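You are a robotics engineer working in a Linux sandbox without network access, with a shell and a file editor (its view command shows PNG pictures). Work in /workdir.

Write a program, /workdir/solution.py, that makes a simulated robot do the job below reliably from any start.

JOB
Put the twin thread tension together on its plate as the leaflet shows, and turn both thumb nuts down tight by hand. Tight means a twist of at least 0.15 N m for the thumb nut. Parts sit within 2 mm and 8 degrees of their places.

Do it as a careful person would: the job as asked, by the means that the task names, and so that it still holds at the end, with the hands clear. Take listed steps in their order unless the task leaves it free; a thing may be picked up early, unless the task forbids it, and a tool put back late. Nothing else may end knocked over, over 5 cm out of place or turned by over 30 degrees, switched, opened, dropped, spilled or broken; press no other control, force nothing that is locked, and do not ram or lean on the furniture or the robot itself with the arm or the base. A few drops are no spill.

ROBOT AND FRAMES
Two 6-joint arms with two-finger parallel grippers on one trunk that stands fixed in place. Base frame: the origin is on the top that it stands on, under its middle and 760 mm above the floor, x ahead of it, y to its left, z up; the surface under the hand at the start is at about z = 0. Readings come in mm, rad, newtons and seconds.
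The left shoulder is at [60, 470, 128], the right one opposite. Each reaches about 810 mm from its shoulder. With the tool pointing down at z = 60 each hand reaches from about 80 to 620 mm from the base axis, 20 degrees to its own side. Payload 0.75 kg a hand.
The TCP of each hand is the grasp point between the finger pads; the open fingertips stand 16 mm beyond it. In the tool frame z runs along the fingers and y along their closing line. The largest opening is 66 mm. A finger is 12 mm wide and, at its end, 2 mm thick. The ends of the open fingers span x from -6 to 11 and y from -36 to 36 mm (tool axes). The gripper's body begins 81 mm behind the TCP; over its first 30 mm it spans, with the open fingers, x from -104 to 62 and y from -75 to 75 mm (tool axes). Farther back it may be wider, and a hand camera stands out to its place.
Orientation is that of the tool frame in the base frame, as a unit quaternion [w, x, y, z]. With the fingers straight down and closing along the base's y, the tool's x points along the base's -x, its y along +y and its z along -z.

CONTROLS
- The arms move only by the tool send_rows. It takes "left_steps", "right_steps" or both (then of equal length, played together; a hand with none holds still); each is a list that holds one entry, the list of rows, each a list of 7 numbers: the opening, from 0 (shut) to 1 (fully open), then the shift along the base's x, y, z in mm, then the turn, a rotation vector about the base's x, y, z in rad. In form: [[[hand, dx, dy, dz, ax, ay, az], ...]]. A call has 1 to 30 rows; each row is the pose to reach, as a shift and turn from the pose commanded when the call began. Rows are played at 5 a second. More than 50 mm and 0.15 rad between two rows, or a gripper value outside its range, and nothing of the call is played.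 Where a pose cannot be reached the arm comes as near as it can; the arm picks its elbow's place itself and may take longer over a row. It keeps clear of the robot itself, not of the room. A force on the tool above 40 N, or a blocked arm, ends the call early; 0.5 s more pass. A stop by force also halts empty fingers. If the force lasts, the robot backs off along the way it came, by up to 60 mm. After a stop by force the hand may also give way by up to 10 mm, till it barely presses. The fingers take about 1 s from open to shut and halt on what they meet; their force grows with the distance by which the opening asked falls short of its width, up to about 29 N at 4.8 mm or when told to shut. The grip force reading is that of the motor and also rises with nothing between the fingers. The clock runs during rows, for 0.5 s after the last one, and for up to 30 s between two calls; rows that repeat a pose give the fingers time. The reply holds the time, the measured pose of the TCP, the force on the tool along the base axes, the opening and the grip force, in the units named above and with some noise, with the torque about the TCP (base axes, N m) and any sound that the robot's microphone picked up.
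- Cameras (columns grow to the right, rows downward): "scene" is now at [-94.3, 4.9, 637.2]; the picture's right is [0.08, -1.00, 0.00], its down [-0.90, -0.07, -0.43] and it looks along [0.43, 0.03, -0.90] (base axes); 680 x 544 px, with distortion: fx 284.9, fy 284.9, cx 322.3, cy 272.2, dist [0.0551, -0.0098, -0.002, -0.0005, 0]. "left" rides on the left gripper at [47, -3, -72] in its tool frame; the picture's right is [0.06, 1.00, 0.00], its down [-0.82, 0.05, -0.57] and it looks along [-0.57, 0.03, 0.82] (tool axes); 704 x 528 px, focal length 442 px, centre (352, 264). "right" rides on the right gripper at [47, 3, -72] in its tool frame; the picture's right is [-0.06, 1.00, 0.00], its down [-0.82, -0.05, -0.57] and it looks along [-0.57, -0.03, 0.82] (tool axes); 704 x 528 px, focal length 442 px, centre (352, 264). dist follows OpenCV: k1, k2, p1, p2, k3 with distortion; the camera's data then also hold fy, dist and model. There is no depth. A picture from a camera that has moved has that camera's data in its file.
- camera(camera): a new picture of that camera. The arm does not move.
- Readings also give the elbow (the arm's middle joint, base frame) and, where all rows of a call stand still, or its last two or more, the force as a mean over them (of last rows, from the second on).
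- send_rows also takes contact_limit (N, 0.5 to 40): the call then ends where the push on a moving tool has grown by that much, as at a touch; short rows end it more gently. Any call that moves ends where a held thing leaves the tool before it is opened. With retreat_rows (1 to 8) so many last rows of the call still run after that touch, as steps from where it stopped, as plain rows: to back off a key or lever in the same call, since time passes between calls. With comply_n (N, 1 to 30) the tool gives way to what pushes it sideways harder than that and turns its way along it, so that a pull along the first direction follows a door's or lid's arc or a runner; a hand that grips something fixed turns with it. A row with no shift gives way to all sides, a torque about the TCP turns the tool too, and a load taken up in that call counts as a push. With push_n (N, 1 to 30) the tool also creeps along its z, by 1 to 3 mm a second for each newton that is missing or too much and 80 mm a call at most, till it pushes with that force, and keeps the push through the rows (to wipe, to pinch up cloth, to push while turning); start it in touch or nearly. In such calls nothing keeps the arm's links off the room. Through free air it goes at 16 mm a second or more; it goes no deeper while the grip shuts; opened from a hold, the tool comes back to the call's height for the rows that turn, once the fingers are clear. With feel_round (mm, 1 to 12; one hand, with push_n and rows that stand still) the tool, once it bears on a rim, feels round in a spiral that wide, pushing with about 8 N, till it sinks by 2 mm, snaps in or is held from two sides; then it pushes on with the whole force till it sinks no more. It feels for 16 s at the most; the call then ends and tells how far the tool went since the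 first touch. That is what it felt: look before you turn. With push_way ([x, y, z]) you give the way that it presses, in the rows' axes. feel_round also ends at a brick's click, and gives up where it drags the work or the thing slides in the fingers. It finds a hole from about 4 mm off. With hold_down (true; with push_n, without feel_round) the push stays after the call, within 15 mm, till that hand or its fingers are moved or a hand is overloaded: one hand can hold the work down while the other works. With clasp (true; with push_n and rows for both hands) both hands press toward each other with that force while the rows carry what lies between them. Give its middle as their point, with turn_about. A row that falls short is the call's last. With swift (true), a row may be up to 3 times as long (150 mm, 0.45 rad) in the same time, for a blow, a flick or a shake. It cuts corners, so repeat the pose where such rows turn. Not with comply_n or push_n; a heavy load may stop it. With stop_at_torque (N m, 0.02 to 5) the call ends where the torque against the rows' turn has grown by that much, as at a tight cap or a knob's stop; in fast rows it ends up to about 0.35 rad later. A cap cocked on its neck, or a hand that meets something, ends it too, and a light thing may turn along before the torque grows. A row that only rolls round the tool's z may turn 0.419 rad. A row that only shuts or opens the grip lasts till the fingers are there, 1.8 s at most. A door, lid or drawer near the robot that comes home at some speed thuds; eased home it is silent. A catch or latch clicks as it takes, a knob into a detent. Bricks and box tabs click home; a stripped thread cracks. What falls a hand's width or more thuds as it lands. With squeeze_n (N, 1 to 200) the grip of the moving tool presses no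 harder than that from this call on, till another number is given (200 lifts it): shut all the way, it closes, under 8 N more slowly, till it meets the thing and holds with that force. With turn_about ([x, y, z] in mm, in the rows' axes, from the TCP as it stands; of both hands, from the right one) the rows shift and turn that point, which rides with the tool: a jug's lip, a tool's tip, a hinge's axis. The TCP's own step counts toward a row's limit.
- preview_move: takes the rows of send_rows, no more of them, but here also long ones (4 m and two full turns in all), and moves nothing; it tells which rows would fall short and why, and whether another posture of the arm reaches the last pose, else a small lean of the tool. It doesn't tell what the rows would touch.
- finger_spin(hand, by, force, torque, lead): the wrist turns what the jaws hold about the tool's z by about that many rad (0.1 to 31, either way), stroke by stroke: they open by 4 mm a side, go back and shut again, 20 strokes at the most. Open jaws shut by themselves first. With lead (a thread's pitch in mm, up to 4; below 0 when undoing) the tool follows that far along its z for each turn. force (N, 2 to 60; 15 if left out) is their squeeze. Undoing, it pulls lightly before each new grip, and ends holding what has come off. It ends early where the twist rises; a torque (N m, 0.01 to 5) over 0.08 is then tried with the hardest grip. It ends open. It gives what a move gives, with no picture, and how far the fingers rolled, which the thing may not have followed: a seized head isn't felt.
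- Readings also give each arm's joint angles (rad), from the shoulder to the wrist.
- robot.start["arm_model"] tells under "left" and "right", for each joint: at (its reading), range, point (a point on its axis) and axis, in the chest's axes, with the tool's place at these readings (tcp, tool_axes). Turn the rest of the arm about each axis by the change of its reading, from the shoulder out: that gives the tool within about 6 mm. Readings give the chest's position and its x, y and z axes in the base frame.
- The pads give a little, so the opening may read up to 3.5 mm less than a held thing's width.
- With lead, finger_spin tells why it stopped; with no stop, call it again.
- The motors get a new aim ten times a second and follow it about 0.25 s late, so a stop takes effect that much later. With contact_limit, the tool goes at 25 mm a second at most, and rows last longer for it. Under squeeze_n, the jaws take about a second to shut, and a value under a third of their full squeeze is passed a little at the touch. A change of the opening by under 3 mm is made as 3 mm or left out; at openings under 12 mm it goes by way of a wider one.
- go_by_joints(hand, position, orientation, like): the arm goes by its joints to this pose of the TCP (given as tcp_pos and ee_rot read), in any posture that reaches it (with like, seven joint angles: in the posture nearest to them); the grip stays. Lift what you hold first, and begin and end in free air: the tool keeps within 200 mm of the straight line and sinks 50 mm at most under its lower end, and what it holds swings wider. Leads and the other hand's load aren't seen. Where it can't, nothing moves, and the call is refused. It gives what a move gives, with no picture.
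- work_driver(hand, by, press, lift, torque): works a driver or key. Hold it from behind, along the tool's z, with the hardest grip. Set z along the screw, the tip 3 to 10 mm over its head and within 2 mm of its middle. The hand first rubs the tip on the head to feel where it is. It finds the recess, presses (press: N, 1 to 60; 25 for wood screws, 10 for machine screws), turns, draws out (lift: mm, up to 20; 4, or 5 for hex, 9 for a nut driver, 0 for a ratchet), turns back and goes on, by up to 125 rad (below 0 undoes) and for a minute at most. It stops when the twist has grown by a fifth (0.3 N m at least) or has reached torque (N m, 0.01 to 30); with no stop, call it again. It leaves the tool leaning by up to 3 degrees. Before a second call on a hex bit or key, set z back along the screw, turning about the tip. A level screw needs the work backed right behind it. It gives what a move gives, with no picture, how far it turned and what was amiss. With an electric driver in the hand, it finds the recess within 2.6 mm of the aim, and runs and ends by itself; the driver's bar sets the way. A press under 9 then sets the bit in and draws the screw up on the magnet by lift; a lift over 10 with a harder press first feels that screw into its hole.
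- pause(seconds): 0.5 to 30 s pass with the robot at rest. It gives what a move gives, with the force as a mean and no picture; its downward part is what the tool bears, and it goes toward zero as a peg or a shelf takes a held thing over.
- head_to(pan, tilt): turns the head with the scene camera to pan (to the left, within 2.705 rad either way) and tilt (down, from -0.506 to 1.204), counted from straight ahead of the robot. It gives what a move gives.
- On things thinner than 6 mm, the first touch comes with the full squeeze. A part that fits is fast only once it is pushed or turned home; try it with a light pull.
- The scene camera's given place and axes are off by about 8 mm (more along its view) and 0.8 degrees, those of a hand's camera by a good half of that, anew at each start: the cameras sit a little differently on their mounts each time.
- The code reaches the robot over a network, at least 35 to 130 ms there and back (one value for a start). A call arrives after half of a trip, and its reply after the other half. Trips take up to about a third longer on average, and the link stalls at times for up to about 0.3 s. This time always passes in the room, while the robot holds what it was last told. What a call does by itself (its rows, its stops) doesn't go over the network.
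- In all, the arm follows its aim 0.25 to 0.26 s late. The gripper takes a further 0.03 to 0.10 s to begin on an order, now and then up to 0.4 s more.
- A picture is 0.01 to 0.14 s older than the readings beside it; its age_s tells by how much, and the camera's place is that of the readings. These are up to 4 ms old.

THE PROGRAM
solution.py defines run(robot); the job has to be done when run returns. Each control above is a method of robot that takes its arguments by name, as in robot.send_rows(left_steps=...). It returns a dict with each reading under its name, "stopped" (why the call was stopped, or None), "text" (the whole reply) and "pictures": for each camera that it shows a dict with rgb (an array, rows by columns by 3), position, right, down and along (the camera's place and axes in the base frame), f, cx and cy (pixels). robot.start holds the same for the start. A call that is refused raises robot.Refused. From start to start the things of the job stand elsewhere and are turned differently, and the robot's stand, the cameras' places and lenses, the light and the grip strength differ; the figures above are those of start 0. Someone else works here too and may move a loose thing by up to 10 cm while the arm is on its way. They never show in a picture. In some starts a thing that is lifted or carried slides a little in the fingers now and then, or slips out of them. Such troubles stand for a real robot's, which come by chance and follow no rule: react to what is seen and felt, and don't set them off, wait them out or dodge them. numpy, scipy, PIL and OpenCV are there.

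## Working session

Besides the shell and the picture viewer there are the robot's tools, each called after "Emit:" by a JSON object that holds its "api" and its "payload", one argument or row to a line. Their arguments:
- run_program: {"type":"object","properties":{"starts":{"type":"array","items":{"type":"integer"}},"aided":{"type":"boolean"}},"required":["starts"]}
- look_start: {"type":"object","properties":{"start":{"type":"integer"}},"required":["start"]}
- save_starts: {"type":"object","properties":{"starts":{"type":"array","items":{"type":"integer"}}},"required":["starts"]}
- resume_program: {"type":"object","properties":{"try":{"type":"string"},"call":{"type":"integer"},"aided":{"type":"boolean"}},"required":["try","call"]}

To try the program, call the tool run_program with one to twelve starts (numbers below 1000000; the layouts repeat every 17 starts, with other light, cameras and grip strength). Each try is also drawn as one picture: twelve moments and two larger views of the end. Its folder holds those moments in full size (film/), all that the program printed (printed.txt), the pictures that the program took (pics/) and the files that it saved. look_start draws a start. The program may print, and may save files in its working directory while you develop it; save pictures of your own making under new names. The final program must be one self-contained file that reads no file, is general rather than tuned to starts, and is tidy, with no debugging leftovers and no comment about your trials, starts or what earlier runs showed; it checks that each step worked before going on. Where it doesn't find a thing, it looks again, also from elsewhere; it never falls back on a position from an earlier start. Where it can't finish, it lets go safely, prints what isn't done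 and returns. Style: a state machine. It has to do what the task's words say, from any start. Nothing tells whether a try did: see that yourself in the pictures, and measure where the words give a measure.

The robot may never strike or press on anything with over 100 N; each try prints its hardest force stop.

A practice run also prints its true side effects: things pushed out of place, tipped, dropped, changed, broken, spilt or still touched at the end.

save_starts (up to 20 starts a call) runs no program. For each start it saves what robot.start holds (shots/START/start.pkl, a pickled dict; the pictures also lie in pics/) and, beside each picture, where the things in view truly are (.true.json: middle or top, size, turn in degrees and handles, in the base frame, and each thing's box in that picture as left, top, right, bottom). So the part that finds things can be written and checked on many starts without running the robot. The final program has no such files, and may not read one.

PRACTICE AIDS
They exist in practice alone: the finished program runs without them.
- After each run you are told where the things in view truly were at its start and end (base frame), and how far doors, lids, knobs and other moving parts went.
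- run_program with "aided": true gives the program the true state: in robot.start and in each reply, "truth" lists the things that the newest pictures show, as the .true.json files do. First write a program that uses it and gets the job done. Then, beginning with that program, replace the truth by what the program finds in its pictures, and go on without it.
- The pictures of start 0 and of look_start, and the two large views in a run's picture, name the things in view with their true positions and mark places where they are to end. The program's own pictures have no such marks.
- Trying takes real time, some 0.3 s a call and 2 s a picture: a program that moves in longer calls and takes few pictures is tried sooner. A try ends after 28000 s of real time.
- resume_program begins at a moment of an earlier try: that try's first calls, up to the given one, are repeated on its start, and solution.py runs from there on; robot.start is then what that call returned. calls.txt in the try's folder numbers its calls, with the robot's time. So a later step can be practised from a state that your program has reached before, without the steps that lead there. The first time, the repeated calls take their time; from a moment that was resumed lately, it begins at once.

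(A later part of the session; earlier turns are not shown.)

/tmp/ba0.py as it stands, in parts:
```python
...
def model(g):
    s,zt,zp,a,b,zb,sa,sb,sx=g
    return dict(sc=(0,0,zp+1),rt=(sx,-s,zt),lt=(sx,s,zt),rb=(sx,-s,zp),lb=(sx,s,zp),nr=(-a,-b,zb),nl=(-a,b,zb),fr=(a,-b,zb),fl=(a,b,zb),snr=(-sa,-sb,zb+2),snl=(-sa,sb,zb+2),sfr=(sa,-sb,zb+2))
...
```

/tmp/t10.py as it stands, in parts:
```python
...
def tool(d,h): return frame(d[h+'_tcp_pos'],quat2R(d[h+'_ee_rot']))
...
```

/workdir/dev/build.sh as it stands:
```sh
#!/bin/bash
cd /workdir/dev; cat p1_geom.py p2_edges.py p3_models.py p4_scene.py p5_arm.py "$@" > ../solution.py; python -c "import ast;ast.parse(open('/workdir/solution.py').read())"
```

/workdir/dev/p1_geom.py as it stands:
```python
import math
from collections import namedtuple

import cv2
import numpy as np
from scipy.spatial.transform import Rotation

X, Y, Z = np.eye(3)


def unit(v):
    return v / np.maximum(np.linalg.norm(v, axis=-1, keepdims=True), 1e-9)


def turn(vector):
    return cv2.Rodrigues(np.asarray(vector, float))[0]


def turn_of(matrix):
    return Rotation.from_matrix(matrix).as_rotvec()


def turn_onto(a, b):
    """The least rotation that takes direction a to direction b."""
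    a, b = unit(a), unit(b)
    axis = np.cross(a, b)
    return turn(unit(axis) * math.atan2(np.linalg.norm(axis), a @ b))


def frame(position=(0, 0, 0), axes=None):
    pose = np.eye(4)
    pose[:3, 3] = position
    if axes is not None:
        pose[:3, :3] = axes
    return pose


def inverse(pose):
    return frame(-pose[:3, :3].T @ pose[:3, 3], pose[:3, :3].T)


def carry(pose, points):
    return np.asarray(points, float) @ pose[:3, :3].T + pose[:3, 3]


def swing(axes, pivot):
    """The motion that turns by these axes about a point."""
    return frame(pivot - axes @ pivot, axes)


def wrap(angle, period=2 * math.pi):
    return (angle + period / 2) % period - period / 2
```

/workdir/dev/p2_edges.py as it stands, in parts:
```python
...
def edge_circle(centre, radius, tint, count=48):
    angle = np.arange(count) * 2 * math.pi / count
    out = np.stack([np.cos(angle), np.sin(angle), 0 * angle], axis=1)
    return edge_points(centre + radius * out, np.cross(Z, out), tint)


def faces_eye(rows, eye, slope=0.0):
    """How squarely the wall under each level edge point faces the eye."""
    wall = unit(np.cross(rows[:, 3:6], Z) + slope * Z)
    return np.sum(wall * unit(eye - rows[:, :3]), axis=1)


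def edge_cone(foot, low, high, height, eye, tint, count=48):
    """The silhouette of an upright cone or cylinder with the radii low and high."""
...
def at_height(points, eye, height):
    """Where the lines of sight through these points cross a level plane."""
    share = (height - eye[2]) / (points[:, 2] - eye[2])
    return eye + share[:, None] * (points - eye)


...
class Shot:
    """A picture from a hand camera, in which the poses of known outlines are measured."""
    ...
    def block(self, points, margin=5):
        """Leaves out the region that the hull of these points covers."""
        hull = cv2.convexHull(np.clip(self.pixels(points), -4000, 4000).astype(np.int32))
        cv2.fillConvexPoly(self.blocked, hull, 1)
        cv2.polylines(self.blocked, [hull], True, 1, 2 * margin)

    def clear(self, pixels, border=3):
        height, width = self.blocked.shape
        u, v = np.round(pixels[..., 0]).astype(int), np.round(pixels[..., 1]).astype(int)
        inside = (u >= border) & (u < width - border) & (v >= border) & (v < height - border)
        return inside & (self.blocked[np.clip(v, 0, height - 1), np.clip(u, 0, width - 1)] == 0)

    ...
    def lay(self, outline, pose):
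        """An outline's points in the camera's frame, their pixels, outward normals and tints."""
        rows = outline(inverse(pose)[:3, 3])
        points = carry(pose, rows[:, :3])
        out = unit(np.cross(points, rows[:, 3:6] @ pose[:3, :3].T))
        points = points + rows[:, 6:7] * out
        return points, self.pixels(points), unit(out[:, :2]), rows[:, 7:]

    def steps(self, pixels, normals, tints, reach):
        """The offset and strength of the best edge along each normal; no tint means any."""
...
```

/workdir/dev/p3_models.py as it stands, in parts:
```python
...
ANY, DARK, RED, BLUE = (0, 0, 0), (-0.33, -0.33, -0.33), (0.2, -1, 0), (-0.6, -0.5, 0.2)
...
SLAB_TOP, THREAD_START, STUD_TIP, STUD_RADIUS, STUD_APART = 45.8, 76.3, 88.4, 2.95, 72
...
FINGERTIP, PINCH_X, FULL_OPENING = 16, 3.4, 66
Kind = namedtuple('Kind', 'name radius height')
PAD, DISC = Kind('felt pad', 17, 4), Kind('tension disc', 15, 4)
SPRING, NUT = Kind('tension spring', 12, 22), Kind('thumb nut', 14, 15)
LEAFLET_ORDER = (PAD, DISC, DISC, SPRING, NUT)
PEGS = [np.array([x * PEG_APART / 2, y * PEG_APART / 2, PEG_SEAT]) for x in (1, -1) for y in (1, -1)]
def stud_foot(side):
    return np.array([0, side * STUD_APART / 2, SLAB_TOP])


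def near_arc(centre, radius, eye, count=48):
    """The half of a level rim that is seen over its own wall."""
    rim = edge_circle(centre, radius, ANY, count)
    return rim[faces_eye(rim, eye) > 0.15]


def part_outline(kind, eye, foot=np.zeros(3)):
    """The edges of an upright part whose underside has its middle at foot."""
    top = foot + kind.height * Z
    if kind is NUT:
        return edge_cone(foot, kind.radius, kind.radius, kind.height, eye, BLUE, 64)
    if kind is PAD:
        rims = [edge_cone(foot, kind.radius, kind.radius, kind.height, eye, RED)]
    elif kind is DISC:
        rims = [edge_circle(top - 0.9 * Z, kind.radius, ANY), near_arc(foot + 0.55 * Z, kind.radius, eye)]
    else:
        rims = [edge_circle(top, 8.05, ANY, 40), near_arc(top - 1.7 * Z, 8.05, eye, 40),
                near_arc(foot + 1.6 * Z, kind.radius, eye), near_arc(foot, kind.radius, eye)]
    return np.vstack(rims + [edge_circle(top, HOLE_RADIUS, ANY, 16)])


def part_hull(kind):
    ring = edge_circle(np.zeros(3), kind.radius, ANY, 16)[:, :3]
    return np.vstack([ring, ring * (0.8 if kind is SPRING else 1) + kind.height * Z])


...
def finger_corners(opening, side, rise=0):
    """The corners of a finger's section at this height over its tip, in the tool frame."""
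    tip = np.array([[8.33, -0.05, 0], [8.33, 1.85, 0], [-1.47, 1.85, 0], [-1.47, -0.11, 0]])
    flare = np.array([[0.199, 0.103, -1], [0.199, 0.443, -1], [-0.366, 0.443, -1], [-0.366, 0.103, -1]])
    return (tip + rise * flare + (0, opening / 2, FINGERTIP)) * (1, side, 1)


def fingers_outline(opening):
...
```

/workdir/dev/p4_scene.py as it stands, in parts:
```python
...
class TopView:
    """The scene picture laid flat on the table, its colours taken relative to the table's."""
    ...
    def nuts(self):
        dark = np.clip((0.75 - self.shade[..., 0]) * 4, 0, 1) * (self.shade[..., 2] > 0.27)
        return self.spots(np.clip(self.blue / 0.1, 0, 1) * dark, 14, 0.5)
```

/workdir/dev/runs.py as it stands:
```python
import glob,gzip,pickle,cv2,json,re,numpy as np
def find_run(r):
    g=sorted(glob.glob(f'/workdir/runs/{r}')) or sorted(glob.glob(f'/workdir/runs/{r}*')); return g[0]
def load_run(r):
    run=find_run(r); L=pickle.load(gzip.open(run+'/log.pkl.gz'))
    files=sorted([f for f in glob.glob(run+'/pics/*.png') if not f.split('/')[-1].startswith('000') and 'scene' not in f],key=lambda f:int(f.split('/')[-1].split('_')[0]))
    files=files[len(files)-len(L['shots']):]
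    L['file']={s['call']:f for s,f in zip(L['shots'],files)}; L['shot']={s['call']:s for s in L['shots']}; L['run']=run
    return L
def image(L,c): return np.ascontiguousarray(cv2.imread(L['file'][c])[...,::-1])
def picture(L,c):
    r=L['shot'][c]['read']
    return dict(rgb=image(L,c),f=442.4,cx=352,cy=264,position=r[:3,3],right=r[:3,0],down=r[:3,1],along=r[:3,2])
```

```bash
cd /workdir/dev; sed -i "s/^G=calibrate.*/G=calibrate(views,outline,dict(h=15,rt=13.1,rl=14.2,rs=14.5),['rt','rl','h'],iters=8)/" /tmp/cn.py; python /tmp/cn.py | tail -19;  sed -i "s/^G=calibrate.*/G=calibrate(views,outline,dict(h=15,rt=13.1,rl=14.2,rs=14.5),['rs','rl'],iters=8)/" /tmp/cn.py; python /tmp/cn.py | tail -19
```

```text
7 0.892 0.343 {'rt': 13.08, 'rl': 14.44, 'h': 14.23}
sd {'rt': 0.03, 'rl': 0.106, 'h': 0.304}
009_start0 68 grip [ 4.37  0.68 55.32] tilt [ 1.88 -1.34] z -0.40
009_start0 72 grip [ 0.36 -0.55 20.98] tilt [ 0.14 -1.06] z -0.47
009_start0 77 grip [ 0.37  0.11 16.57] tilt [ 0.04 -0.46] z -0.63
009_start0 80 grip [ 0.42  0.06 16.55] tilt [ 0.15 -0.03] on plate [-2.2  -1.42 29.45] [ 1.71 -0.41]
009_start0 83 grip [ 0.49  0.06 16.49] tilt [ 0.   -0.17] on plate [-0.91  1.05  8.38] [ 0.22 -1.36]
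009_start0 91 grip [ 0.74 -0.16 15.38] tilt [0.02 2.22] on plate [-0.03  0.26 -1.88] [0.52 0.17]
009_start0 93 grip [ 0.76 -0.15 15.3 ] tilt [0.03 2.35] on plate [-0.06  0.27 -1.89] [0.5  0.23]
009_start0 99 grip [ 0.83 -0.17 14.97] tilt [0.08 2.69] on plate [-0.11  0.28 -1.83] [0.6  0.29]
009_start8 64 grip [ 2.47 -6.34 47.7 ] tilt [ 1.9  -0.33] z 0.03
009_start8 68 grip [-0.59  0.08 19.45] tilt [ 1.38 -1.88] z -0.31
009_start8 73 grip [ 0.2   0.24 16.69] tilt [ 0.6  -1.33] z -0.34
009_start8 76 grip [ 0.31  0.11 16.5 ] tilt [ 0.6  -0.29] on plate [ 0.81  1.48 21.16] [-0.18 -0.13]
009_start8 83 grip [ 0.39  0.07 16.42] tilt [ 0.42 -0.23] on plate [-0.12  0.5   8.85] [ 0.74 -0.01]
009_start8 87 grip [ 2.02 -0.15 14.7 ] tilt [-2.11 -0.17] on plate [-2.28 -0.05  3.99] [ 3.73 -0.35]
009_start8 89 grip [ 1.17 -0.04 15.65] tilt [-0.86 -0.15] on plate [-1.    0.9   0.53] [ 2.5  -0.74]
009_start8 91 grip [ 0.97  0.01 15.83] tilt [-0.58 -0.4 ] on plate [-0.36  0.36 -0.97] [ 2.13 -0.88]
009_start8 95 grip [ 0.84 -0.12 15.5 ] tilt [0.93 0.73] on plate [-0.19 -0.01 -1.91] [0.86 0.2 ]
7 0.888 0.335 {'rs': 14.54, 'rl': 14.23}
sd {'rs': 0.034, 'rl': 0.044}
009_start0 68 grip [ 4.3   0.7  56.22] tilt [ 1.81 -1.32] z -1.30
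009_start0 72 grip [ 0.23 -0.52 21.9 ] tilt [ 0.21 -1.09] z -1.39
009_start0 77 grip [ 0.23  0.13 17.48] tilt [ 0.13 -0.49] z -1.55
009_start0 80 grip [ 0.32  0.08 17.44] tilt [ 0.17 -0.05] on plate [-2.13 -1.39 28.57] [ 1.69 -0.42]
009_start0 83 grip [ 0.39  0.07 17.38] tilt [ 0.04 -0.16] on plate [-0.81  1.08  7.49] [ 0.19 -1.35]
009_start0 91 grip [ 0.7  -0.16 16.21] tilt [-0.06  2.18] on plate [-0.    0.28 -2.7 ] [0.59 0.12]
009_start0 93 grip [ 0.79 -0.15 16.07] tilt [-0.14  2.27] on plate [-0.09  0.29 -2.65] [0.67 0.17]
009_start0 99 grip [ 0.75 -0.19 15.84] tilt [0.07 2.71] on plate [-0.04  0.3  -2.69] [0.61 0.3 ]
009_start8 64 grip [ 2.36 -6.34 48.66] tilt [ 1.87 -0.35] z -0.93
009_start8 68 grip [-0.71  0.08 20.35] tilt [ 1.42 -1.71] z -1.21
009_start8 73 grip [ 0.07  0.27 17.62] tilt [ 0.65 -1.36] z -1.27
009_start8 76 grip [ 0.21  0.11 17.39] tilt [ 0.61 -0.26] on plate [ 0.91  1.48 20.27] [-0.19 -0.1 ]
009_start8 83 grip [ 0.32  0.08 17.29] tilt [ 0.39 -0.26] on plate [-0.06  0.5   7.97] [ 0.77 -0.04]
009_start8 87 grip [ 2.01 -0.17 15.53] tilt [-2.16 -0.12] on plate [-2.29 -0.06  3.16] [ 3.79 -0.3 ]
009_start8 89 grip [ 1.07 -0.03 16.56] tilt [-0.83 -0.13] on plate [-0.92  0.91 -0.39] [ 2.47 -0.72]
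009_start8 91 grip [ 1.05 -0.01 16.55] tilt [-0.8  -0.32] on plate [-0.46  0.35 -1.69] [ 2.37 -0.82]
009_start8 95 grip [ 0.65 -0.11 16.48] tilt [1.08 0.72] on plate [-0.02 -0.01 -2.89] [0.71 0.21]
```

```bash
cd /workdir/dev; mkdir -p old; cp p*.py old/; python - <<'E'
s=open('p3_models.py').read()
s=s.replace("""    if kind is NUT:
        return edge_cone(foot, kind.radius, kind.radius, kind.height, eye, BLUE, 64)
""","""    if kind is NUT:
        face, rim = edge_circle(top, 13.1, BLUE, 64), edge_circle(foot, 14.23, BLUE, 64)
        ribs = edge_cone(foot, kind.radius, kind.radius, 13, eye, BLUE)
        return np.vstack([face[faces_eye(face, eye) < -0.35], near_arc(top, 13.1, eye, 64),
                          rim[faces_eye(rim, eye) > 0.25], ribs[np.abs(ribs[:, 5]) > 0.5]])
""")
s=s.replace("Kind('thumb nut', 14, 15)","Kind('thumb nut', 14.5, 15)")
s+='''

def hand_points(opening):
    """Points on the fingers and on the gripper's body, in the tool frame."""
    fingers = [finger_corners(opening, side, rise) for side in (1, -1) for rise in range(0, 81, 10)]
    body = np.mgrid[-104:62:9j, -75:75:9j, -111:-81:2j].reshape(3, -1).T
    return np.vstack(fingers + [body])
'''
open('p3_models.py','w').write(s)
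E
cat > p5_arm.py <<'E'


# ---------------------------------------------------------------- the arms

JOINTS = [0, 1, 3, 4, 5, 6]
BASE, SHOULDER, ELBOW, FOREARM, WRIST, ROLL = range(6)


class Trouble(Exception):
    """A step did not come off."""


def fingers_down(position, yaw=0.0, point=(0, 0, 0), lean=0.0):
    """The tool pose that points down and has this point of the tool at position."""
    axes = turn(Z * yaw) @ np.diag([-1.0, 1, -1]) @ turn(Y * lean)
    return frame(position - axes @ point, axes)


def lifted(pose, height):
    return frame(Z * height) @ pose


class Chain:
    """The kinematics of an arm, from the robot's own model of it."""

    def __init__(self, model, chest):
        self.at = np.array(model['at'])[JOINTS]
        self.points = np.array(model['point'])[JOINTS] + chest
        self.axes = unit(np.array(model['axis'])[JOINTS])
        self.tool = frame(model['tcp'] + chest, turn(turn_of(np.transpose(model['tool_axes']))))
        self.roll_sign = np.sign(self.axes[ROLL] @ self.tool[:3, 2])
        self.points[ROLL], self.axes[ROLL] = self.tool[:3, 3], self.roll_sign * self.tool[:3, 2]
        self.shoulder = self.points[SHOULDER]
        self.wrist = carry(inverse(self.tool), self.points[WRIST])
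        self.length = np.linalg.norm(np.diff(self.points[[SHOULDER, ELBOW, WRIST]], axis=0), axis=1).sum()

    def pose(self, angles, point=(0, 0, 0)):
        """The tool's pose, and how a point of it shifts and turns with each joint."""
        moved, pivots, axes = np.eye(4), [], []
        for pivot, axis, angle in zip(self.points, self.axes, angles - self.at):
            pivots.append(carry(moved, pivot))
            axes.append(moved[:3, :3] @ axis)
            moved = moved @ swing(turn(axis * angle), pivot)
        pose = moved @ self.tool
        return pose, np.hstack([np.cross(axes, carry(pose, point) - pivots), axes]).T

    def leaned(self, pose):
        """The pose, leaned outward about the TCP as far as the arm needs to reach it."""
        axis = unit(np.cross(pose[:3, 3] - self.shoulder, Z))
        for _ in range(50):
            if np.linalg.norm(carry(pose, self.wrist) - self.shoulder) < self.length - 12:
                return pose
            pose = swing(turn(0.01 * axis), pose[:3, 3]) @ pose
        raise Trouble('a place is out of reach')

    def solve(self, goal, angles):
        """The joint angles for a pose, in the posture nearest to the given angles."""
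        for _ in range(30):
            pose, slopes = self.pose(angles)
            miss = np.concatenate([goal[:3, 3] - pose[:3, 3], turn_of(goal[:3, :3] @ pose[:3, :3].T)])
            step = np.linalg.lstsq(slopes, miss, rcond=1e-5)[0]
            angles = angles + step / max(1, np.abs(step).max() / 0.4)
            if np.abs(step).max() < 1e-5:
                break
        return angles

    def slack(self, angles):
        """How far each joint's aim leads it while it turns down and up, by sag and friction."""
        reach = np.linalg.norm((self.pose(angles)[0][:3, 3] - self.shoulder)[:2])
        return (np.array([-2, -6 - 0.06 * reach, -8 - 0.025 * reach, -2, -4, -3]) / 1000,
                np.array([2, 3 - 0.012 * reach, 4 - 0.016 * reach, 2, 5, 3]) / 1000)


class Arm:
    """One arm with its camera. Poses are in the base frame as this arm's camera has taught it."""

    def __init__(self, robot, name, side):
        self.robot, self.name, self.side = robot, name, side
        self.chain = Chain(robot.start['arm_model'][name], np.array(robot.start['chest position']))
        self.bias = np.zeros(6)
        self.doubt = np.diag(np.array([0, 0.015, 0.02, 0.035, 0.035, 0]) ** 2)
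        self.opening = FULL_OPENING
        self.note(robot.start)
        self.mount = inverse(self.pose) @ Shot(robot.start['pictures'][name]).read
        self.aim = self.taught_at = self.angles

    def note(self, reply):
        read = frame(reply[self.name + '_tcp_pos'],
                     Rotation.from_quat(np.roll(reply[self.name + '_ee_rot'], -1)).as_matrix())
        self.angles = self.chain.solve(read, np.array(reply[self.name + '_joint angles'])[JOINTS])
        self.width = reply[self.name + '_gripper_width']
        self.force = np.array(reply[self.name + '_wrist_force'])
        self.twist = -read[:3, 2] @ reply[self.name + '_wrist_torque']
        self.reply = reply

    @property
    def pose(self):
        return self.chain.pose(self.angles + self.bias)[0]

    # -- moving

    def anchor(self):
        """Sends the arm to where it stands, so that its commanded pose is known exactly."""
        self.aim = self.angles
        pose = self.chain.pose(self.aim)[0]
        self.note(self.robot.go_by_joints(
            hand=self.name, position=pose[:3, 3].tolist(), like=self.reply[self.name + '_joint angles'],
            orientation=np.roll(Rotation.from_matrix(pose[:3, :3]).as_quat(), 1).tolist()))

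    def rows(self, aims):
        start = self.chain.pose(self.aim)[0]
        rows = [[self.opening / FULL_OPENING, *(pose[:3, 3] - start[:3, 3]),
                 *turn_of(pose[:3, :3] @ start[:3, :3].T)]
                for pose, _ in map(self.chain.pose, aims)]
        return {self.name + '_steps': [np.array(rows).tolist()]}

    def send(self, aims, rest=1, **options):
        """Commands these joint angles in turn."""
        aims = aims + aims[-1:] * rest
        for batch in (aims[k:k + 30] for k in range(0, len(aims), 30)):
            self.note(self.robot.send_rows(**self.rows(batch), **options))
            if self.reply['stopped'] or 'out of reach' in self.reply['text']:
                self.aim = self.angles
                raise Trouble(f'the {self.name} arm was stopped: {self.reply["stopped"] or "out of reach"}')
            self.aim = batch[-1]

    def plan(self, goals, step):
        """The aims that take the tool along straight lines through these poses."""
        here, path = self.pose, [self.angles]
        for goal in map(self.chain.leaned, goals):
            shift, twist = goal[:3, 3] - here[:3, 3], turn_of(goal[:3, :3] @ here[:3, :3].T)
            count = 1 + int(max(np.linalg.norm(shift), np.linalg.norm(twist) * 280) / step)
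            for share in np.arange(1, count + 1) / count:
                between = frame(here[:3, 3] + share * shift, turn(share * twist) @ here[:3, :3])
                path.append(self.chain.solve(between, path[-1] + self.bias) - self.bias)
            here = goal
        lead, aims = self.aim - self.angles, []
        for angles, ahead in zip(path, path[1:] + path[-1:]):
            lead = np.clip(lead + 10 * (ahead - angles), *self.chain.slack(angles))
            aims.append(angles + lead)
        return aims

    def move(self, *goals, step=25):
        self.send(self.plan(goals, step))

    def can_move(self, *goals):
        try:
            return 'fall short' not in self.robot.preview_move(**self.rows(self.plan(goals, 60)[-30:]))['text']
        except Trouble:
            return False

    def nudge(self, joints, axes, shift, point):
        """Shifts a point of the tool along some base axes, using as many joints and no others."""
        slopes = self.chain.pose(self.angles + self.bias, point)[1]
        step = np.zeros(6)
        step[joints] = np.linalg.solve(slopes[np.ix_(axes, joints)], shift)
        lead = self.aim - self.angles
        low, high = self.chain.slack(self.angles)
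        taut = np.clip(lead + 10 * step, np.minimum(low, lead), np.maximum(high, lead))
        self.send([self.angles + taut, self.angles + taut + step])

    def settle(self, goal, point, across, below, above):
        """Brings a point of the tool to its place at goal, within these distances (mm)."""
        goal = self.chain.leaned(goal)
        for _ in range(16):
            miss = carry(goal, point) - carry(self.pose, point)
            aside = np.linalg.norm(miss[:2])
            if aside > 4 or abs(miss[2]) > 7 or np.linalg.norm(np.cross(goal[:3, 2], self.pose[:3, 2])) > 0.03:
                self.move(goal, step=8)
            elif not -above < miss[2] < below:
                self.nudge([SHOULDER], [2], miss[2:], point)
            elif aside > across:
                self.nudge([BASE, WRIST], [0, 1], miss[:2], point)
            else:
                return True
        return False

    def roll(self, by, step=0.4, **options):
        """Turns the hand about its own axis, clockwise as seen from behind it."""
        count = 1 + int(abs(by) / step)
        way = np.eye(6)[ROLL] * self.chain.roll_sign * by / count
        self.send([self.aim + way * (k + 1) for k in range(count)], rest=2, **options)

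    def set_fingers(self, opening, **options):
        self.opening = opening
        self.send([self.aim], rest=4, **options)

    def let_go(self, opening):
        """Stops pressing on anything, then opens."""
        self.move()
        self.set_fingers(opening)

    # -- seeing

    def calibrate(self):
        """Finds how the camera sits on the hand from the edges of the open fingers."""
        fit = self.snap().fit(lambda eye: fingers_outline(self.width), inverse(self.mount), (6, 0.03), reach=70)
        if fit.share < 0.7:
            raise Trouble(f'the {self.name} camera does not show its fingers')
        self.mount = inverse(fit.pose)

    def snap(self):
        return Shot(self.robot.camera(camera=self.name)['pictures'][self.name])

    def look(self):
        shot = self.snap()
        for side in (1, -1):
            finger = np.vstack([finger_corners(self.width, side, rise) for rise in (0, 70)])
            shot.block(carry(inverse(self.mount), finger))
        return shot

    def measure(self, shot, outline, expected, slack, pivot=(0, 0, 0), reach=0):
        """Fits an outline to a picture just taken; the poses are in the base frame."""
        eye = self.pose @ self.mount
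        fit = shot.fit(outline, inverse(eye) @ expected, slack, pivot, reach)
        return fit._replace(pose=eye @ fit.pose)

    def learn(self, level):
        """Corrects the joints' offsets by the measured pose of a thing that stands on the table."""
        seen = inverse(self.pose) @ level
        self.doubt = self.doubt + np.diag([0, 1, 1, 1, 1, 0]) * 1e-4 * np.sum((self.angles - self.taught_at) ** 2)
        slopes = self.chain.pose(self.angles + self.bias, seen[:3, 3])[1][2:5]
        miss = np.array([-level[2, 3], *turn_of(turn_onto(level[:3, 2], Z))[:2]])
        noise = np.diag([1.5, 0.006, 0.006]) ** 2
        gain = self.doubt @ slopes.T @ np.linalg.inv(slopes @ self.doubt @ slopes.T + noise)
        self.bias, self.doubt = self.bias + gain @ miss, self.doubt - gain @ slopes @ self.doubt
        self.taught_at = self.angles
        return self.pose @ seen
E
cat > p7_job.py <<'E'


# ---------------------------------------------------------------- the job

Grasp = namedtuple('Grasp', 'yaw lean pinch')


def sure(fit, what, least=0.6):
    if fit.share < least:
        raise Trouble(f'{what} is not where it was expected')
    return fit.pose


def tilt(pose):
    return math.acos(np.clip(pose[2, 2], -1, 1))


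class Station:
    """A stud, the arm on its side, and what that arm knows of the things around it."""

    def __init__(self, robot, name, side):
        self.name, self.side, self.arm = name, side, Arm(robot, name, side)
        self.tip = stud_foot(side) + (STUD_TIP - SLAB_TOP) * Z
        self.rest = fingers_down(np.array([220.0, side * 370, 200]))
        self.stack, self.pegged = [], []
        self.plate = self.board = self.shift = None

    @property
    def seat(self):
        return stud_foot(self.side) + Z * sum(kind.height for kind, _ in self.stack)


class Job:
    """The state machine. Each state is a method that returns the next state."""
    TRIES = 8

    def __init__(self, robot):
        self.robot = robot
        self.stations = [Station(robot, 'left', 1), Station(robot, 'right', -1)]
        self.steps = [(kind, station) for kind in LEAFLET_ORDER for station in self.stations]
        self.kind, self.station = self.steps[0]
        self.view = self.part = self.grasp = self.grip = None
        self.troubles = 0

    @property
    def arm(self):
        return self.station.arm

    def outline(self, eye):
        return part_outline(self.kind, eye)

    def plate_outline(self, eye):
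        return plate_outline(eye, [part for station in self.stations for part in station.stack])

    def run(self):
        state = self.prepare
        while state:
            try:
                state = state()
            except (Trouble, self.robot.Refused) as trouble:
                print(f'{self.station.name} {self.kind.name}: {trouble}')
                self.troubles += 1
                state = self.retreat if self.troubles < self.TRIES else None

    # -- finding things

    def prepare(self):
        for station in self.stations:
            station.arm.anchor()
            station.arm.move(station.rest)
            station.arm.calibrate()
        return self.survey

    def survey(self):
        self.view = TopView(self.robot.camera(camera='scene')['pictures']['scene'])
        rough = self.view.plate()
        if rough is None:
            raise Trouble('the plate is not in view')
        for station in self.stations:
            arm = station.arm
            if station.plate is None:
                arm.move(fingers_down(carry(rough, 0.6 * station.tip * Y) + (-25, 0, 175)))
                fit = arm.measure(arm.look(), self.plate_outline, rough, (20, 0.08), 150 * Z, 130)
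                station.plate = arm.learn(sure(fit, 'the plate'))
                station.shift = (station.plate - rough)[:3, 3] * (1, 1, 0)
                arm.move(station.rest)
            boards = sorted(self.view.boards(), key=lambda board: -station.side * board[1, 3])
            station.board = frame(station.shift) @ boards[0] if boards else None
        return self.seek

    def seek(self):
        return self.seek_on_table if self.kind is NUT else self.seek_on_board

    def seek_on_board(self):
        station, arm = self.station, self.arm
        if station.board is None:
            raise Trouble('the peg board is not in view')
        arm.opening = FULL_OPENING
        arm.move(fingers_down(station.board[:3, 3] + 170 * Z, -1.2 * station.side, (-45, 0, 0)))
        shot = arm.look()
        board = sure(arm.measure(shot, board_outline, station.board, (15, 0.06), 150 * Z, 130), 'the peg board')
        station.pegged = []
        for peg in PEGS:
            shares = {kind: arm.measure(shot, partial(part_outline, kind), board @ frame(peg), (1.5, 0.005)).share
                      for kind in (PAD, DISC, SPRING)}
            station.pegged += [(kind, peg) for kind in shares if shares[kind] == max(*shares.values(), 0.65)][:1]
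        fit = arm.measure(shot, partial(board_outline, parts=station.pegged), board, (5, 0.03))
        station.board = arm.learn(fit.pose)
        pegs = [peg for kind, peg in station.pegged if kind is self.kind]
        if not pegs:
            raise Trouble('it is not on the peg board')
        self.part = station.board @ frame(pegs[0])
        self.choose_grasp()
        return self.take

    def seek_on_table(self):
        station, arm = self.station, self.arm
        places = [place + station.shift for place in self.view.nuts()]
        for other in self.stations:
            if len(other.stack) == len(LEAFLET_ORDER):
                fitted = at_height(carry(station.plate, other.tip)[None], self.view.eye, TopView.LEVEL)[0]
                places = [place for place in places if np.linalg.norm((place - fitted)[:2]) > 25]
        if not places:
            raise Trouble('it is not in view')
        self.part = frame(max(places[:len(self.steps)], key=lambda place: station.side * place[1]))
        self.choose_grasp()
        arm.opening = FULL_OPENING
        arm.move(self.at_part(160), self.at_part(95))
        self.part = sure(arm.measure(arm.look(), self.outline, self.part, (10, 0.01), reach=100), 'it')
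        self.choose_grasp()
        return self.take

    # -- taking a part

    def at_part(self, height=0):
        """The tool's pose for the chosen grasp, this far above the part."""
        return fingers_down(self.part[:3, 3] + height * Z, self.grasp.yaw, self.grasp.pinch, self.grasp.lean)

    def clearance(self, pose):
        """The least gap between the hand and the things around the part, the leaflet included."""
        station, points = self.station, carry(pose, hand_points(2 * self.kind.radius + 16))
        posts = [(carry(station.plate, (0, y, SLAB_TOP)), 42) for y in (-55, -20, 20, 55)]
        posts += [(carry(station.plate, other.tip + 10 * Z), 17) for other in self.stations]
        if station.board is not None:
            posts += [(carry(station.board, peg + SPRING.height * Z), 12) for peg in PEGS]
        gaps = [np.maximum(np.linalg.norm(points[:, :2] - top[:2], axis=1) - radius, points[:, 2] - top[2])
                for top, radius in posts if np.linalg.norm(top[:2] - self.part[:2, 3]) > 15]
        leaflet = max(self.part[0, 3] + 30, station.plate[0, 3] + 90) + 0.49 * points[:, 2]
        return np.min(gaps + [leaflet - points[:, 0]])

    def choose_grasp(self):
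        """Takes the grasp with the most room around it among those that the arm can reach."""
        arm, side = self.arm, self.station.side
        out = unit((self.part[:3, 3] - arm.chain.shoulder) * (1, 1, 0))
        outward = math.atan2(out[1], out[0])
        depth = FINGERTIP + 4 if self.kind is NUT else FINGERTIP - 4
        rated = []
        for lean in (0, 0.3):
            pinch = np.array([PINCH_X + 2 if lean else PINCH_X * (self.kind is not NUT), 0, depth])
            for yaw in outward + np.arange(-3, 3.1, 0.15):
                if -2.8 < side * yaw < 1.8:
                    self.grasp = Grasp(yaw, lean, pinch)
                    merit = min(self.clearance(self.at_part()), 25) - 3 * abs(yaw - outward) - 100 * lean
                    rated.append((merit, self.grasp))
        for _, self.grasp in sorted(rated, key=lambda item: -item[0]):
            if arm.can_move(self.at_part(100), self.at_part(), frame(-4 * out) @ self.at_part()):
                return
        raise Trouble('no grasp reaches it')

    def holds(self):
        return self.arm.opening == 0 and -6 < self.arm.width - 2 * self.kind.radius < 2

    def take(self):
        kind, arm, pinch = self.kind, self.arm, self.grasp.pinch
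        arm.opening = 2 * kind.radius + 16
        arm.move(self.at_part(75), self.at_part(42))
        self.part = sure(arm.measure(arm.look(), self.outline, self.part, (5, 0.005), reach=30), 'it')
        arm.settle(self.at_part(4), pinch, 2, 3, 4)
        self.part = sure(arm.measure(arm.look(), self.outline, self.part, (3, 0.005)), 'it')
        arm.settle(self.at_part(), pinch, 0.8, 2.5, 2)
        arm.set_fingers(0, squeeze_n=12 if kind is PAD else 200)
        if not self.holds():
            raise Trouble('the fingers did not close on it')
        fit = arm.measure(arm.look(), self.outline, self.part, (2, 0.03), kind.height * Z)
        self.grip = inverse(arm.pose) @ sure(fit, 'it')
        arm.move(lifted(arm.pose, 20), step=5)
        return self.bring

    # -- putting it on its stud

    def over_stud(self, height):
        """The tool's pose that holds the part upright on the stud's axis, this far above the tip."""
        plate, pose = self.station.plate, fingers_down(np.zeros(3))
        pose = frame(axes=turn_onto((pose @ self.grip)[:3, 2], plate[:3, 2])) @ pose
        return frame(carry(plate, self.station.tip + height * Z) - carry(pose, self.grip[:3, 3])) @ pose

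    def compare(self, slack=(1.5, 0.006), slide=(2, 0.05)):
        """Looks at the held part and the plate; gives the part's pose from the tip of the stud."""
        station, arm = self.station, self.arm
        shot = arm.look()
        part = sure(arm.measure(shot, self.outline, arm.pose @ self.grip, slide, self.kind.height * Z), 'it', 0.5)
        self.grip = inverse(arm.pose) @ part
        shot.block(carry(inverse(arm.mount) @ self.grip, part_hull(self.kind)))
        station.plate = sure(arm.measure(shot, self.plate_outline, station.plate, slack, station.tip), 'the plate')
        return inverse(station.plate @ frame(station.tip)) @ part

    def bring(self):
        arm, over = self.arm, self.over_stud(28)
        arm.move(lifted(arm.pose, max(over[2, 3] - arm.pose[2, 3], 0)), over)
        self.compare((5, 0.02), (3, 0.1))
        return self.thread

    def thread(self):
        arm = self.arm
        arm.settle(self.over_stud(8), self.grip[:3, 3], 1.5, 2, 4)
        self.compare()
        arm.settle(self.over_stud(3.5), self.grip[:3, 3], 0.6, 1.5, 3)
        part, stalls = self.compare(), 0
        for _ in range(16):
            height, aside = part[2, 3], np.linalg.norm(part[:2, 3])
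            if height < -2.2 and aside < 1.5:
                return self.start_nut if self.kind is NUT else self.lower
            if tilt(part) > 0.2 or aside > 5 or stalls > 5:
                break
            if aside > (1.0 if stalls == 0 else 0.5) and (height > 1 or stalls > 1):
                arm.nudge([BASE, WRIST], [0, 1], -part[:2, 3], self.grip[:3, 3])
            else:
                arm.nudge([SHOULDER], [2], [-3], self.grip[:3, 3])
            part = self.compare()
            stalls = stalls + 1 if height - 0.4 < part[2, 3] < 1 else 0
        raise Trouble('it did not go onto the stud')

    def lower(self):
        station, arm = self.station, self.arm
        drop = FINGERTIP - self.grip[2, 3] + 6
        place = carry(station.plate, station.seat + max(drop, 3) * Z)
        arm.move(frame(place - carry(arm.pose, self.grip[:3, 3])) @ arm.pose, step=4)
        if self.compare()[2, 3] > -8:
            raise Trouble('it does not slide down the stud')
        arm.let_go(2 * self.kind.radius + 14)
        return self.check

    def check(self):
        station, arm, seat = self.station, self.arm, self.station.seat
        station.stack.append((self.kind, seat))
        arm.move(lifted(arm.pose, carry(station.plate, station.tip)[2] + 45 - arm.pose[2, 3]), step=12)
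        shot = arm.look()
        station.plate = arm.measure(shot, self.plate_outline, station.plate, (3, 0.015), station.tip).pose
        fit = arm.measure(shot, self.outline, station.plate @ frame(seat), (2, 0.01))
        print('SEATED', station.name, self.kind.name, carry(inverse(station.plate), fit.pose[:3, 3]) - seat, fit.share)
        return self.advance

    def advance(self):
        arm = self.arm
        arm.move(lifted(arm.pose, 20), self.station.rest)
        self.steps.pop(0)
        self.troubles = 0
        if not self.steps:
            return None
        self.kind, self.station = self.steps[0]
        return self.seek

    # -- turning a nut down

    def see_nut(self):
        station, arm = self.station, self.arm
        shot = arm.look()
        nut = arm.measure(shot, self.outline, self.part, (3, 0.03), NUT.height * Z).pose
        shot.block(carry(inverse(arm.pose @ arm.mount) @ nut, part_hull(NUT)))
        station.plate = arm.measure(shot, self.plate_outline, station.plate, (3, 0.015), station.tip).pose
        self.part = nut
        seen = inverse(station.plate @ frame(station.tip)) @ nut
        print('NUT', seen[:3, 3], seen[:2, 2] * 57.3, 'in tool', (inverse(arm.pose) @ nut)[:3, 3], 'tool tilt', (inverse(station.plate) @ arm.pose)[:2, 2] * 57.3)
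        return seen

    def start_nut(self):
        self.part = self.arm.pose @ self.grip
        self.arm.let_go(40)
        return self.tighten

    def tighten(self):
        station, arm = self.station, self.arm
        for stroke in range(20):
            height = self.see_nut()[2, 3]
            self.grip = frame((0, 0, FINGERTIP + 2), np.diag([-1.0, 1, -1]))
            arm.settle(self.over_stud(height), self.grip[:3, 3], 1.2, 2.5, 2.5)
            arm.roll(-1.5)
            arm.set_fingers(0, squeeze_n=200)
            try:
                arm.roll(3, step=0.4 if height > -7.5 else 0.11, stop_at_torque=0.25)
            except Trouble as trouble:
                print(trouble)
                break
            finally:
                print('TWIST', arm.twist, arm.aim - arm.angles, arm.width)
            arm.set_fingers(40)
            arm.roll(-1.5)
        for k in range(6):
            arm.roll(0.02)
            print('TWIST', arm.twist, arm.aim - arm.angles, arm.angles[ROLL])
            if arm.twist > 0.3: break
        arm.let_go(40)
        self.see_nut()
        return self.check

    # -- when a step has failed

    def retreat(self):
        arm = self.arm
        if not self.holds():
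            arm.let_go(max(arm.width + 10, 2 * self.kind.radius + 16))
        arm.move(lifted(arm.pose, max(150 - arm.pose[2, 3], 0)), step=12)
        arm.anchor()
        if self.holds():
            return self.bring
        arm.opening = FULL_OPENING
        arm.move(self.station.rest)
        return self.survey


def run(robot):
    Job(robot).run()
E
sed -i 's/^from collections import namedtuple/from collections import namedtuple\nfrom functools import partial/' p1_geom.py
cat > p9_debug.py <<'E'


import pickle, json, sys, time
np.set_printoptions(precision=2, suppress=True, linewidth=220)
LOG = dict(moves=[], fits=[], shots=[], states=[], scenes=[])
CALLS = [0]
TAG = ['']
OUT = open('trace.txt', 'w')
def trace(*a): print(*a, file=OUT, flush=True)
import builtins
def print(*a, **k):
    if 'file' not in k: builtins.print(f'#{CALLS[0]}', *a, file=OUT, flush=True)
    builtins.print(*a, **k)
class Spy:
    def __init__(s, r): s.r = r; s.start = r.start; s.Refused = r.Refused; s.truth = None
    def __getattr__(s, n):
        f = getattr(s.r, n)
        def g(**k):
            CALLS[0] += 1
            out = f(**k)
            if out.get('truth'): s.truth = out['truth']
            extra = [l for l in out['text'].split('\n') if l and not l.startswith(('left_', 'right_', 'chest', 'head', 'clock')) and 'joints allow' not in l]
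            if n == 'camera' and k['camera'] == 'scene': LOG['scenes'].append(dict(call=CALLS[0], truth=out.get('truth'), **{a: b for a, b in out['pictures']['scene'].items() if a != 'rgb'})); trace(f'   #{CALLS[0]} scene')
            elif n not in ('send_rows', 'camera'): trace(f'   #{CALLS[0]} {n}', ' | '.join(extra)[:200])
            elif n == 'send_rows' and extra and (out['stopped'] or len(extra) > 1 or 'rows' not in extra[0][:40]): trace(f'   #{CALLS[0]} !!', ' | '.join(extra)[:500])
            return out
        return g
_send = Arm.send
def send(self, aims, rest=1, **o):
    q0, a0 = self.angles, self.aim
    who = sys._getframe(1).f_code.co_name
    try: _send(self, aims, rest, **o)
    finally:
        LOG['moves'].append(dict(call=CALLS[0], arm=self.name, who=who, q0=q0, a0=a0, aims=np.array(aims[-3:]), want=getattr(self, 'want', None), got=self.angles, n=len(aims), force=self.force, tag=TAG[0], tcp=self.chain.pose(self.angles)[0][:3, 3], clock=self.reply['clock']))
        e = self.pose[:3, 3] - self.want[:3, 3] if who == 'move' and self.want is not None else ''
        trace(f'   #{CALLS[0]} {self.name[0]} {who[:5]} n={len(aims)} daim', np.round((aims[-1] - a0) * 1000).astype(int), 'dq', np.round((self.angles - q0) * 1000).astype(int), 'lead', np.round((self.aim - self.angles) * 1000).astype(int), 'at', np.round(self.pose[:3, 3], 1), 'F', self.force, 'w', self.width, 'err', e)
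Arm.send = send
_plan = Arm.plan
def plan(self, goals, step):
    self.want = goals[-1] if goals else None
    return _plan(self, goals, step)
Arm.plan = plan
_snap = Arm.snap
def snap(self):
    s = _snap(self); s.call = CALLS[0]; s.k = 0
    LOG['shots'].append(dict(call=s.call, arm=self.name, pose=self.pose, mount=self.mount, width=self.width, read=s.read, angles=self.angles, bias=self.bias, truth=self.robot.truth))
    return s
Arm.snap = snap
_measure = Arm.measure
def measure(self, shot, outline, expected, *a, **k):
    fit = _measure(self, shot, outline, expected, *a, **k); pose, share, count = fit; count = int(count)
    T = inverse(self.pose @ self.mount) @ pose
    name = getattr(outline, '__name__', None) or outline.func.__name__ + ''.join(' ' + x.name for x in outline.args if hasattr(x, 'name'))
    if share > 0.5 or not name.startswith('part_outline'): trace(f'   #{shot.call} fit {name} {share:.2f}/{count} at', pose[:3, 3], 'moved', pose[:3, 3] - expected[:3, 3], 'tilt', pose[:2, 2] * 57.3)
    pts, px, n, t = shot.lay(outline, T)
    state = np.zeros(len(px), int)
    if len(px):
        off, st = shot.steps(px, n, t, 2.5); state = np.where(shot.clear(px), np.where((np.abs(off) < 1.2) & (st > 5), 1, 2), 0)
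    LOG['fits'].append(dict(call=shot.call, arm=self.name, T=T, px=px.astype(np.float32), state=state, share=share, count=count, expected=inverse(self.pose @ self.mount) @ expected, tag=TAG[0], name=name))
    return fit
Arm.measure = measure
_compare = Job.compare
def compare(self, *a, **k):
    p = _compare(self, *a, **k); trace(f'   #{CALLS[0]} OFFSET', p[:3, 3], 'tilt', p[:2, 2] * 57.3, 'grip', self.grip[:3, 3], self.grip[:2, 2] * 57.3); return p
Job.compare = compare
def plain(v):
    if isinstance(v, (Station, Arm, Chain)): return ('obj', type(v).__name__, {k: plain(x) for k, x in vars(v).items() if k not in ('robot', 'reply')})
    if isinstance(v, Kind): return ('kind', v.name)
    if hasattr(v, '_fields'): return ('named', type(v).__name__, [plain(x) for x in v])
    if isinstance(v, np.ndarray): return ('arr', v.tolist())
    if isinstance(v, list): return [plain(x) for x in v]
    if isinstance(v, tuple): return ('tup', [plain(x) for x in v])
    if isinstance(v, (np.floating, np.integer, np.bool_)): return v.item()
    if isinstance(v, (int, float, str, bool)) or v is None: return v
    return None
def spy_state(name):
    f = getattr(Job, name)
    def g(self):
        TAG[0] = f'{self.station.name} {self.kind.name} {name}'
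        trace(f'== #{CALLS[0]} {TAG[0]} t={self.arm.reply.get("clock")}')
        LOG['states'].append(dict(call=CALLS[0], name=name, stations=plain(self.stations), left=len(self.steps), rest={k: plain(v) for k, v in vars(self).items() if k not in ('robot', 'stations', 'steps', 'station')}))
        return f(self)
    g.__name__ = name
    setattr(Job, name, g)
for name in 'prepare survey seek_on_board seek_on_table take bring thread lower check advance start_nut tighten retreat give_up set_down finish run_down press search fetch'.split():
    if hasattr(Job, name): spy_state(name)
_run = run
def run(robot):
    t0 = time.process_time()
    try: _run(Spy(robot))
    finally:
        import gzip
        pickle.dump(LOG, gzip.open('log.pkl.gz', 'wb'))
        print('cpu', round(time.process_time() - t0), 'calls', CALLS[0])
E
./build.sh p7_job.py p9_debug.py
```

```text
(no output)
```

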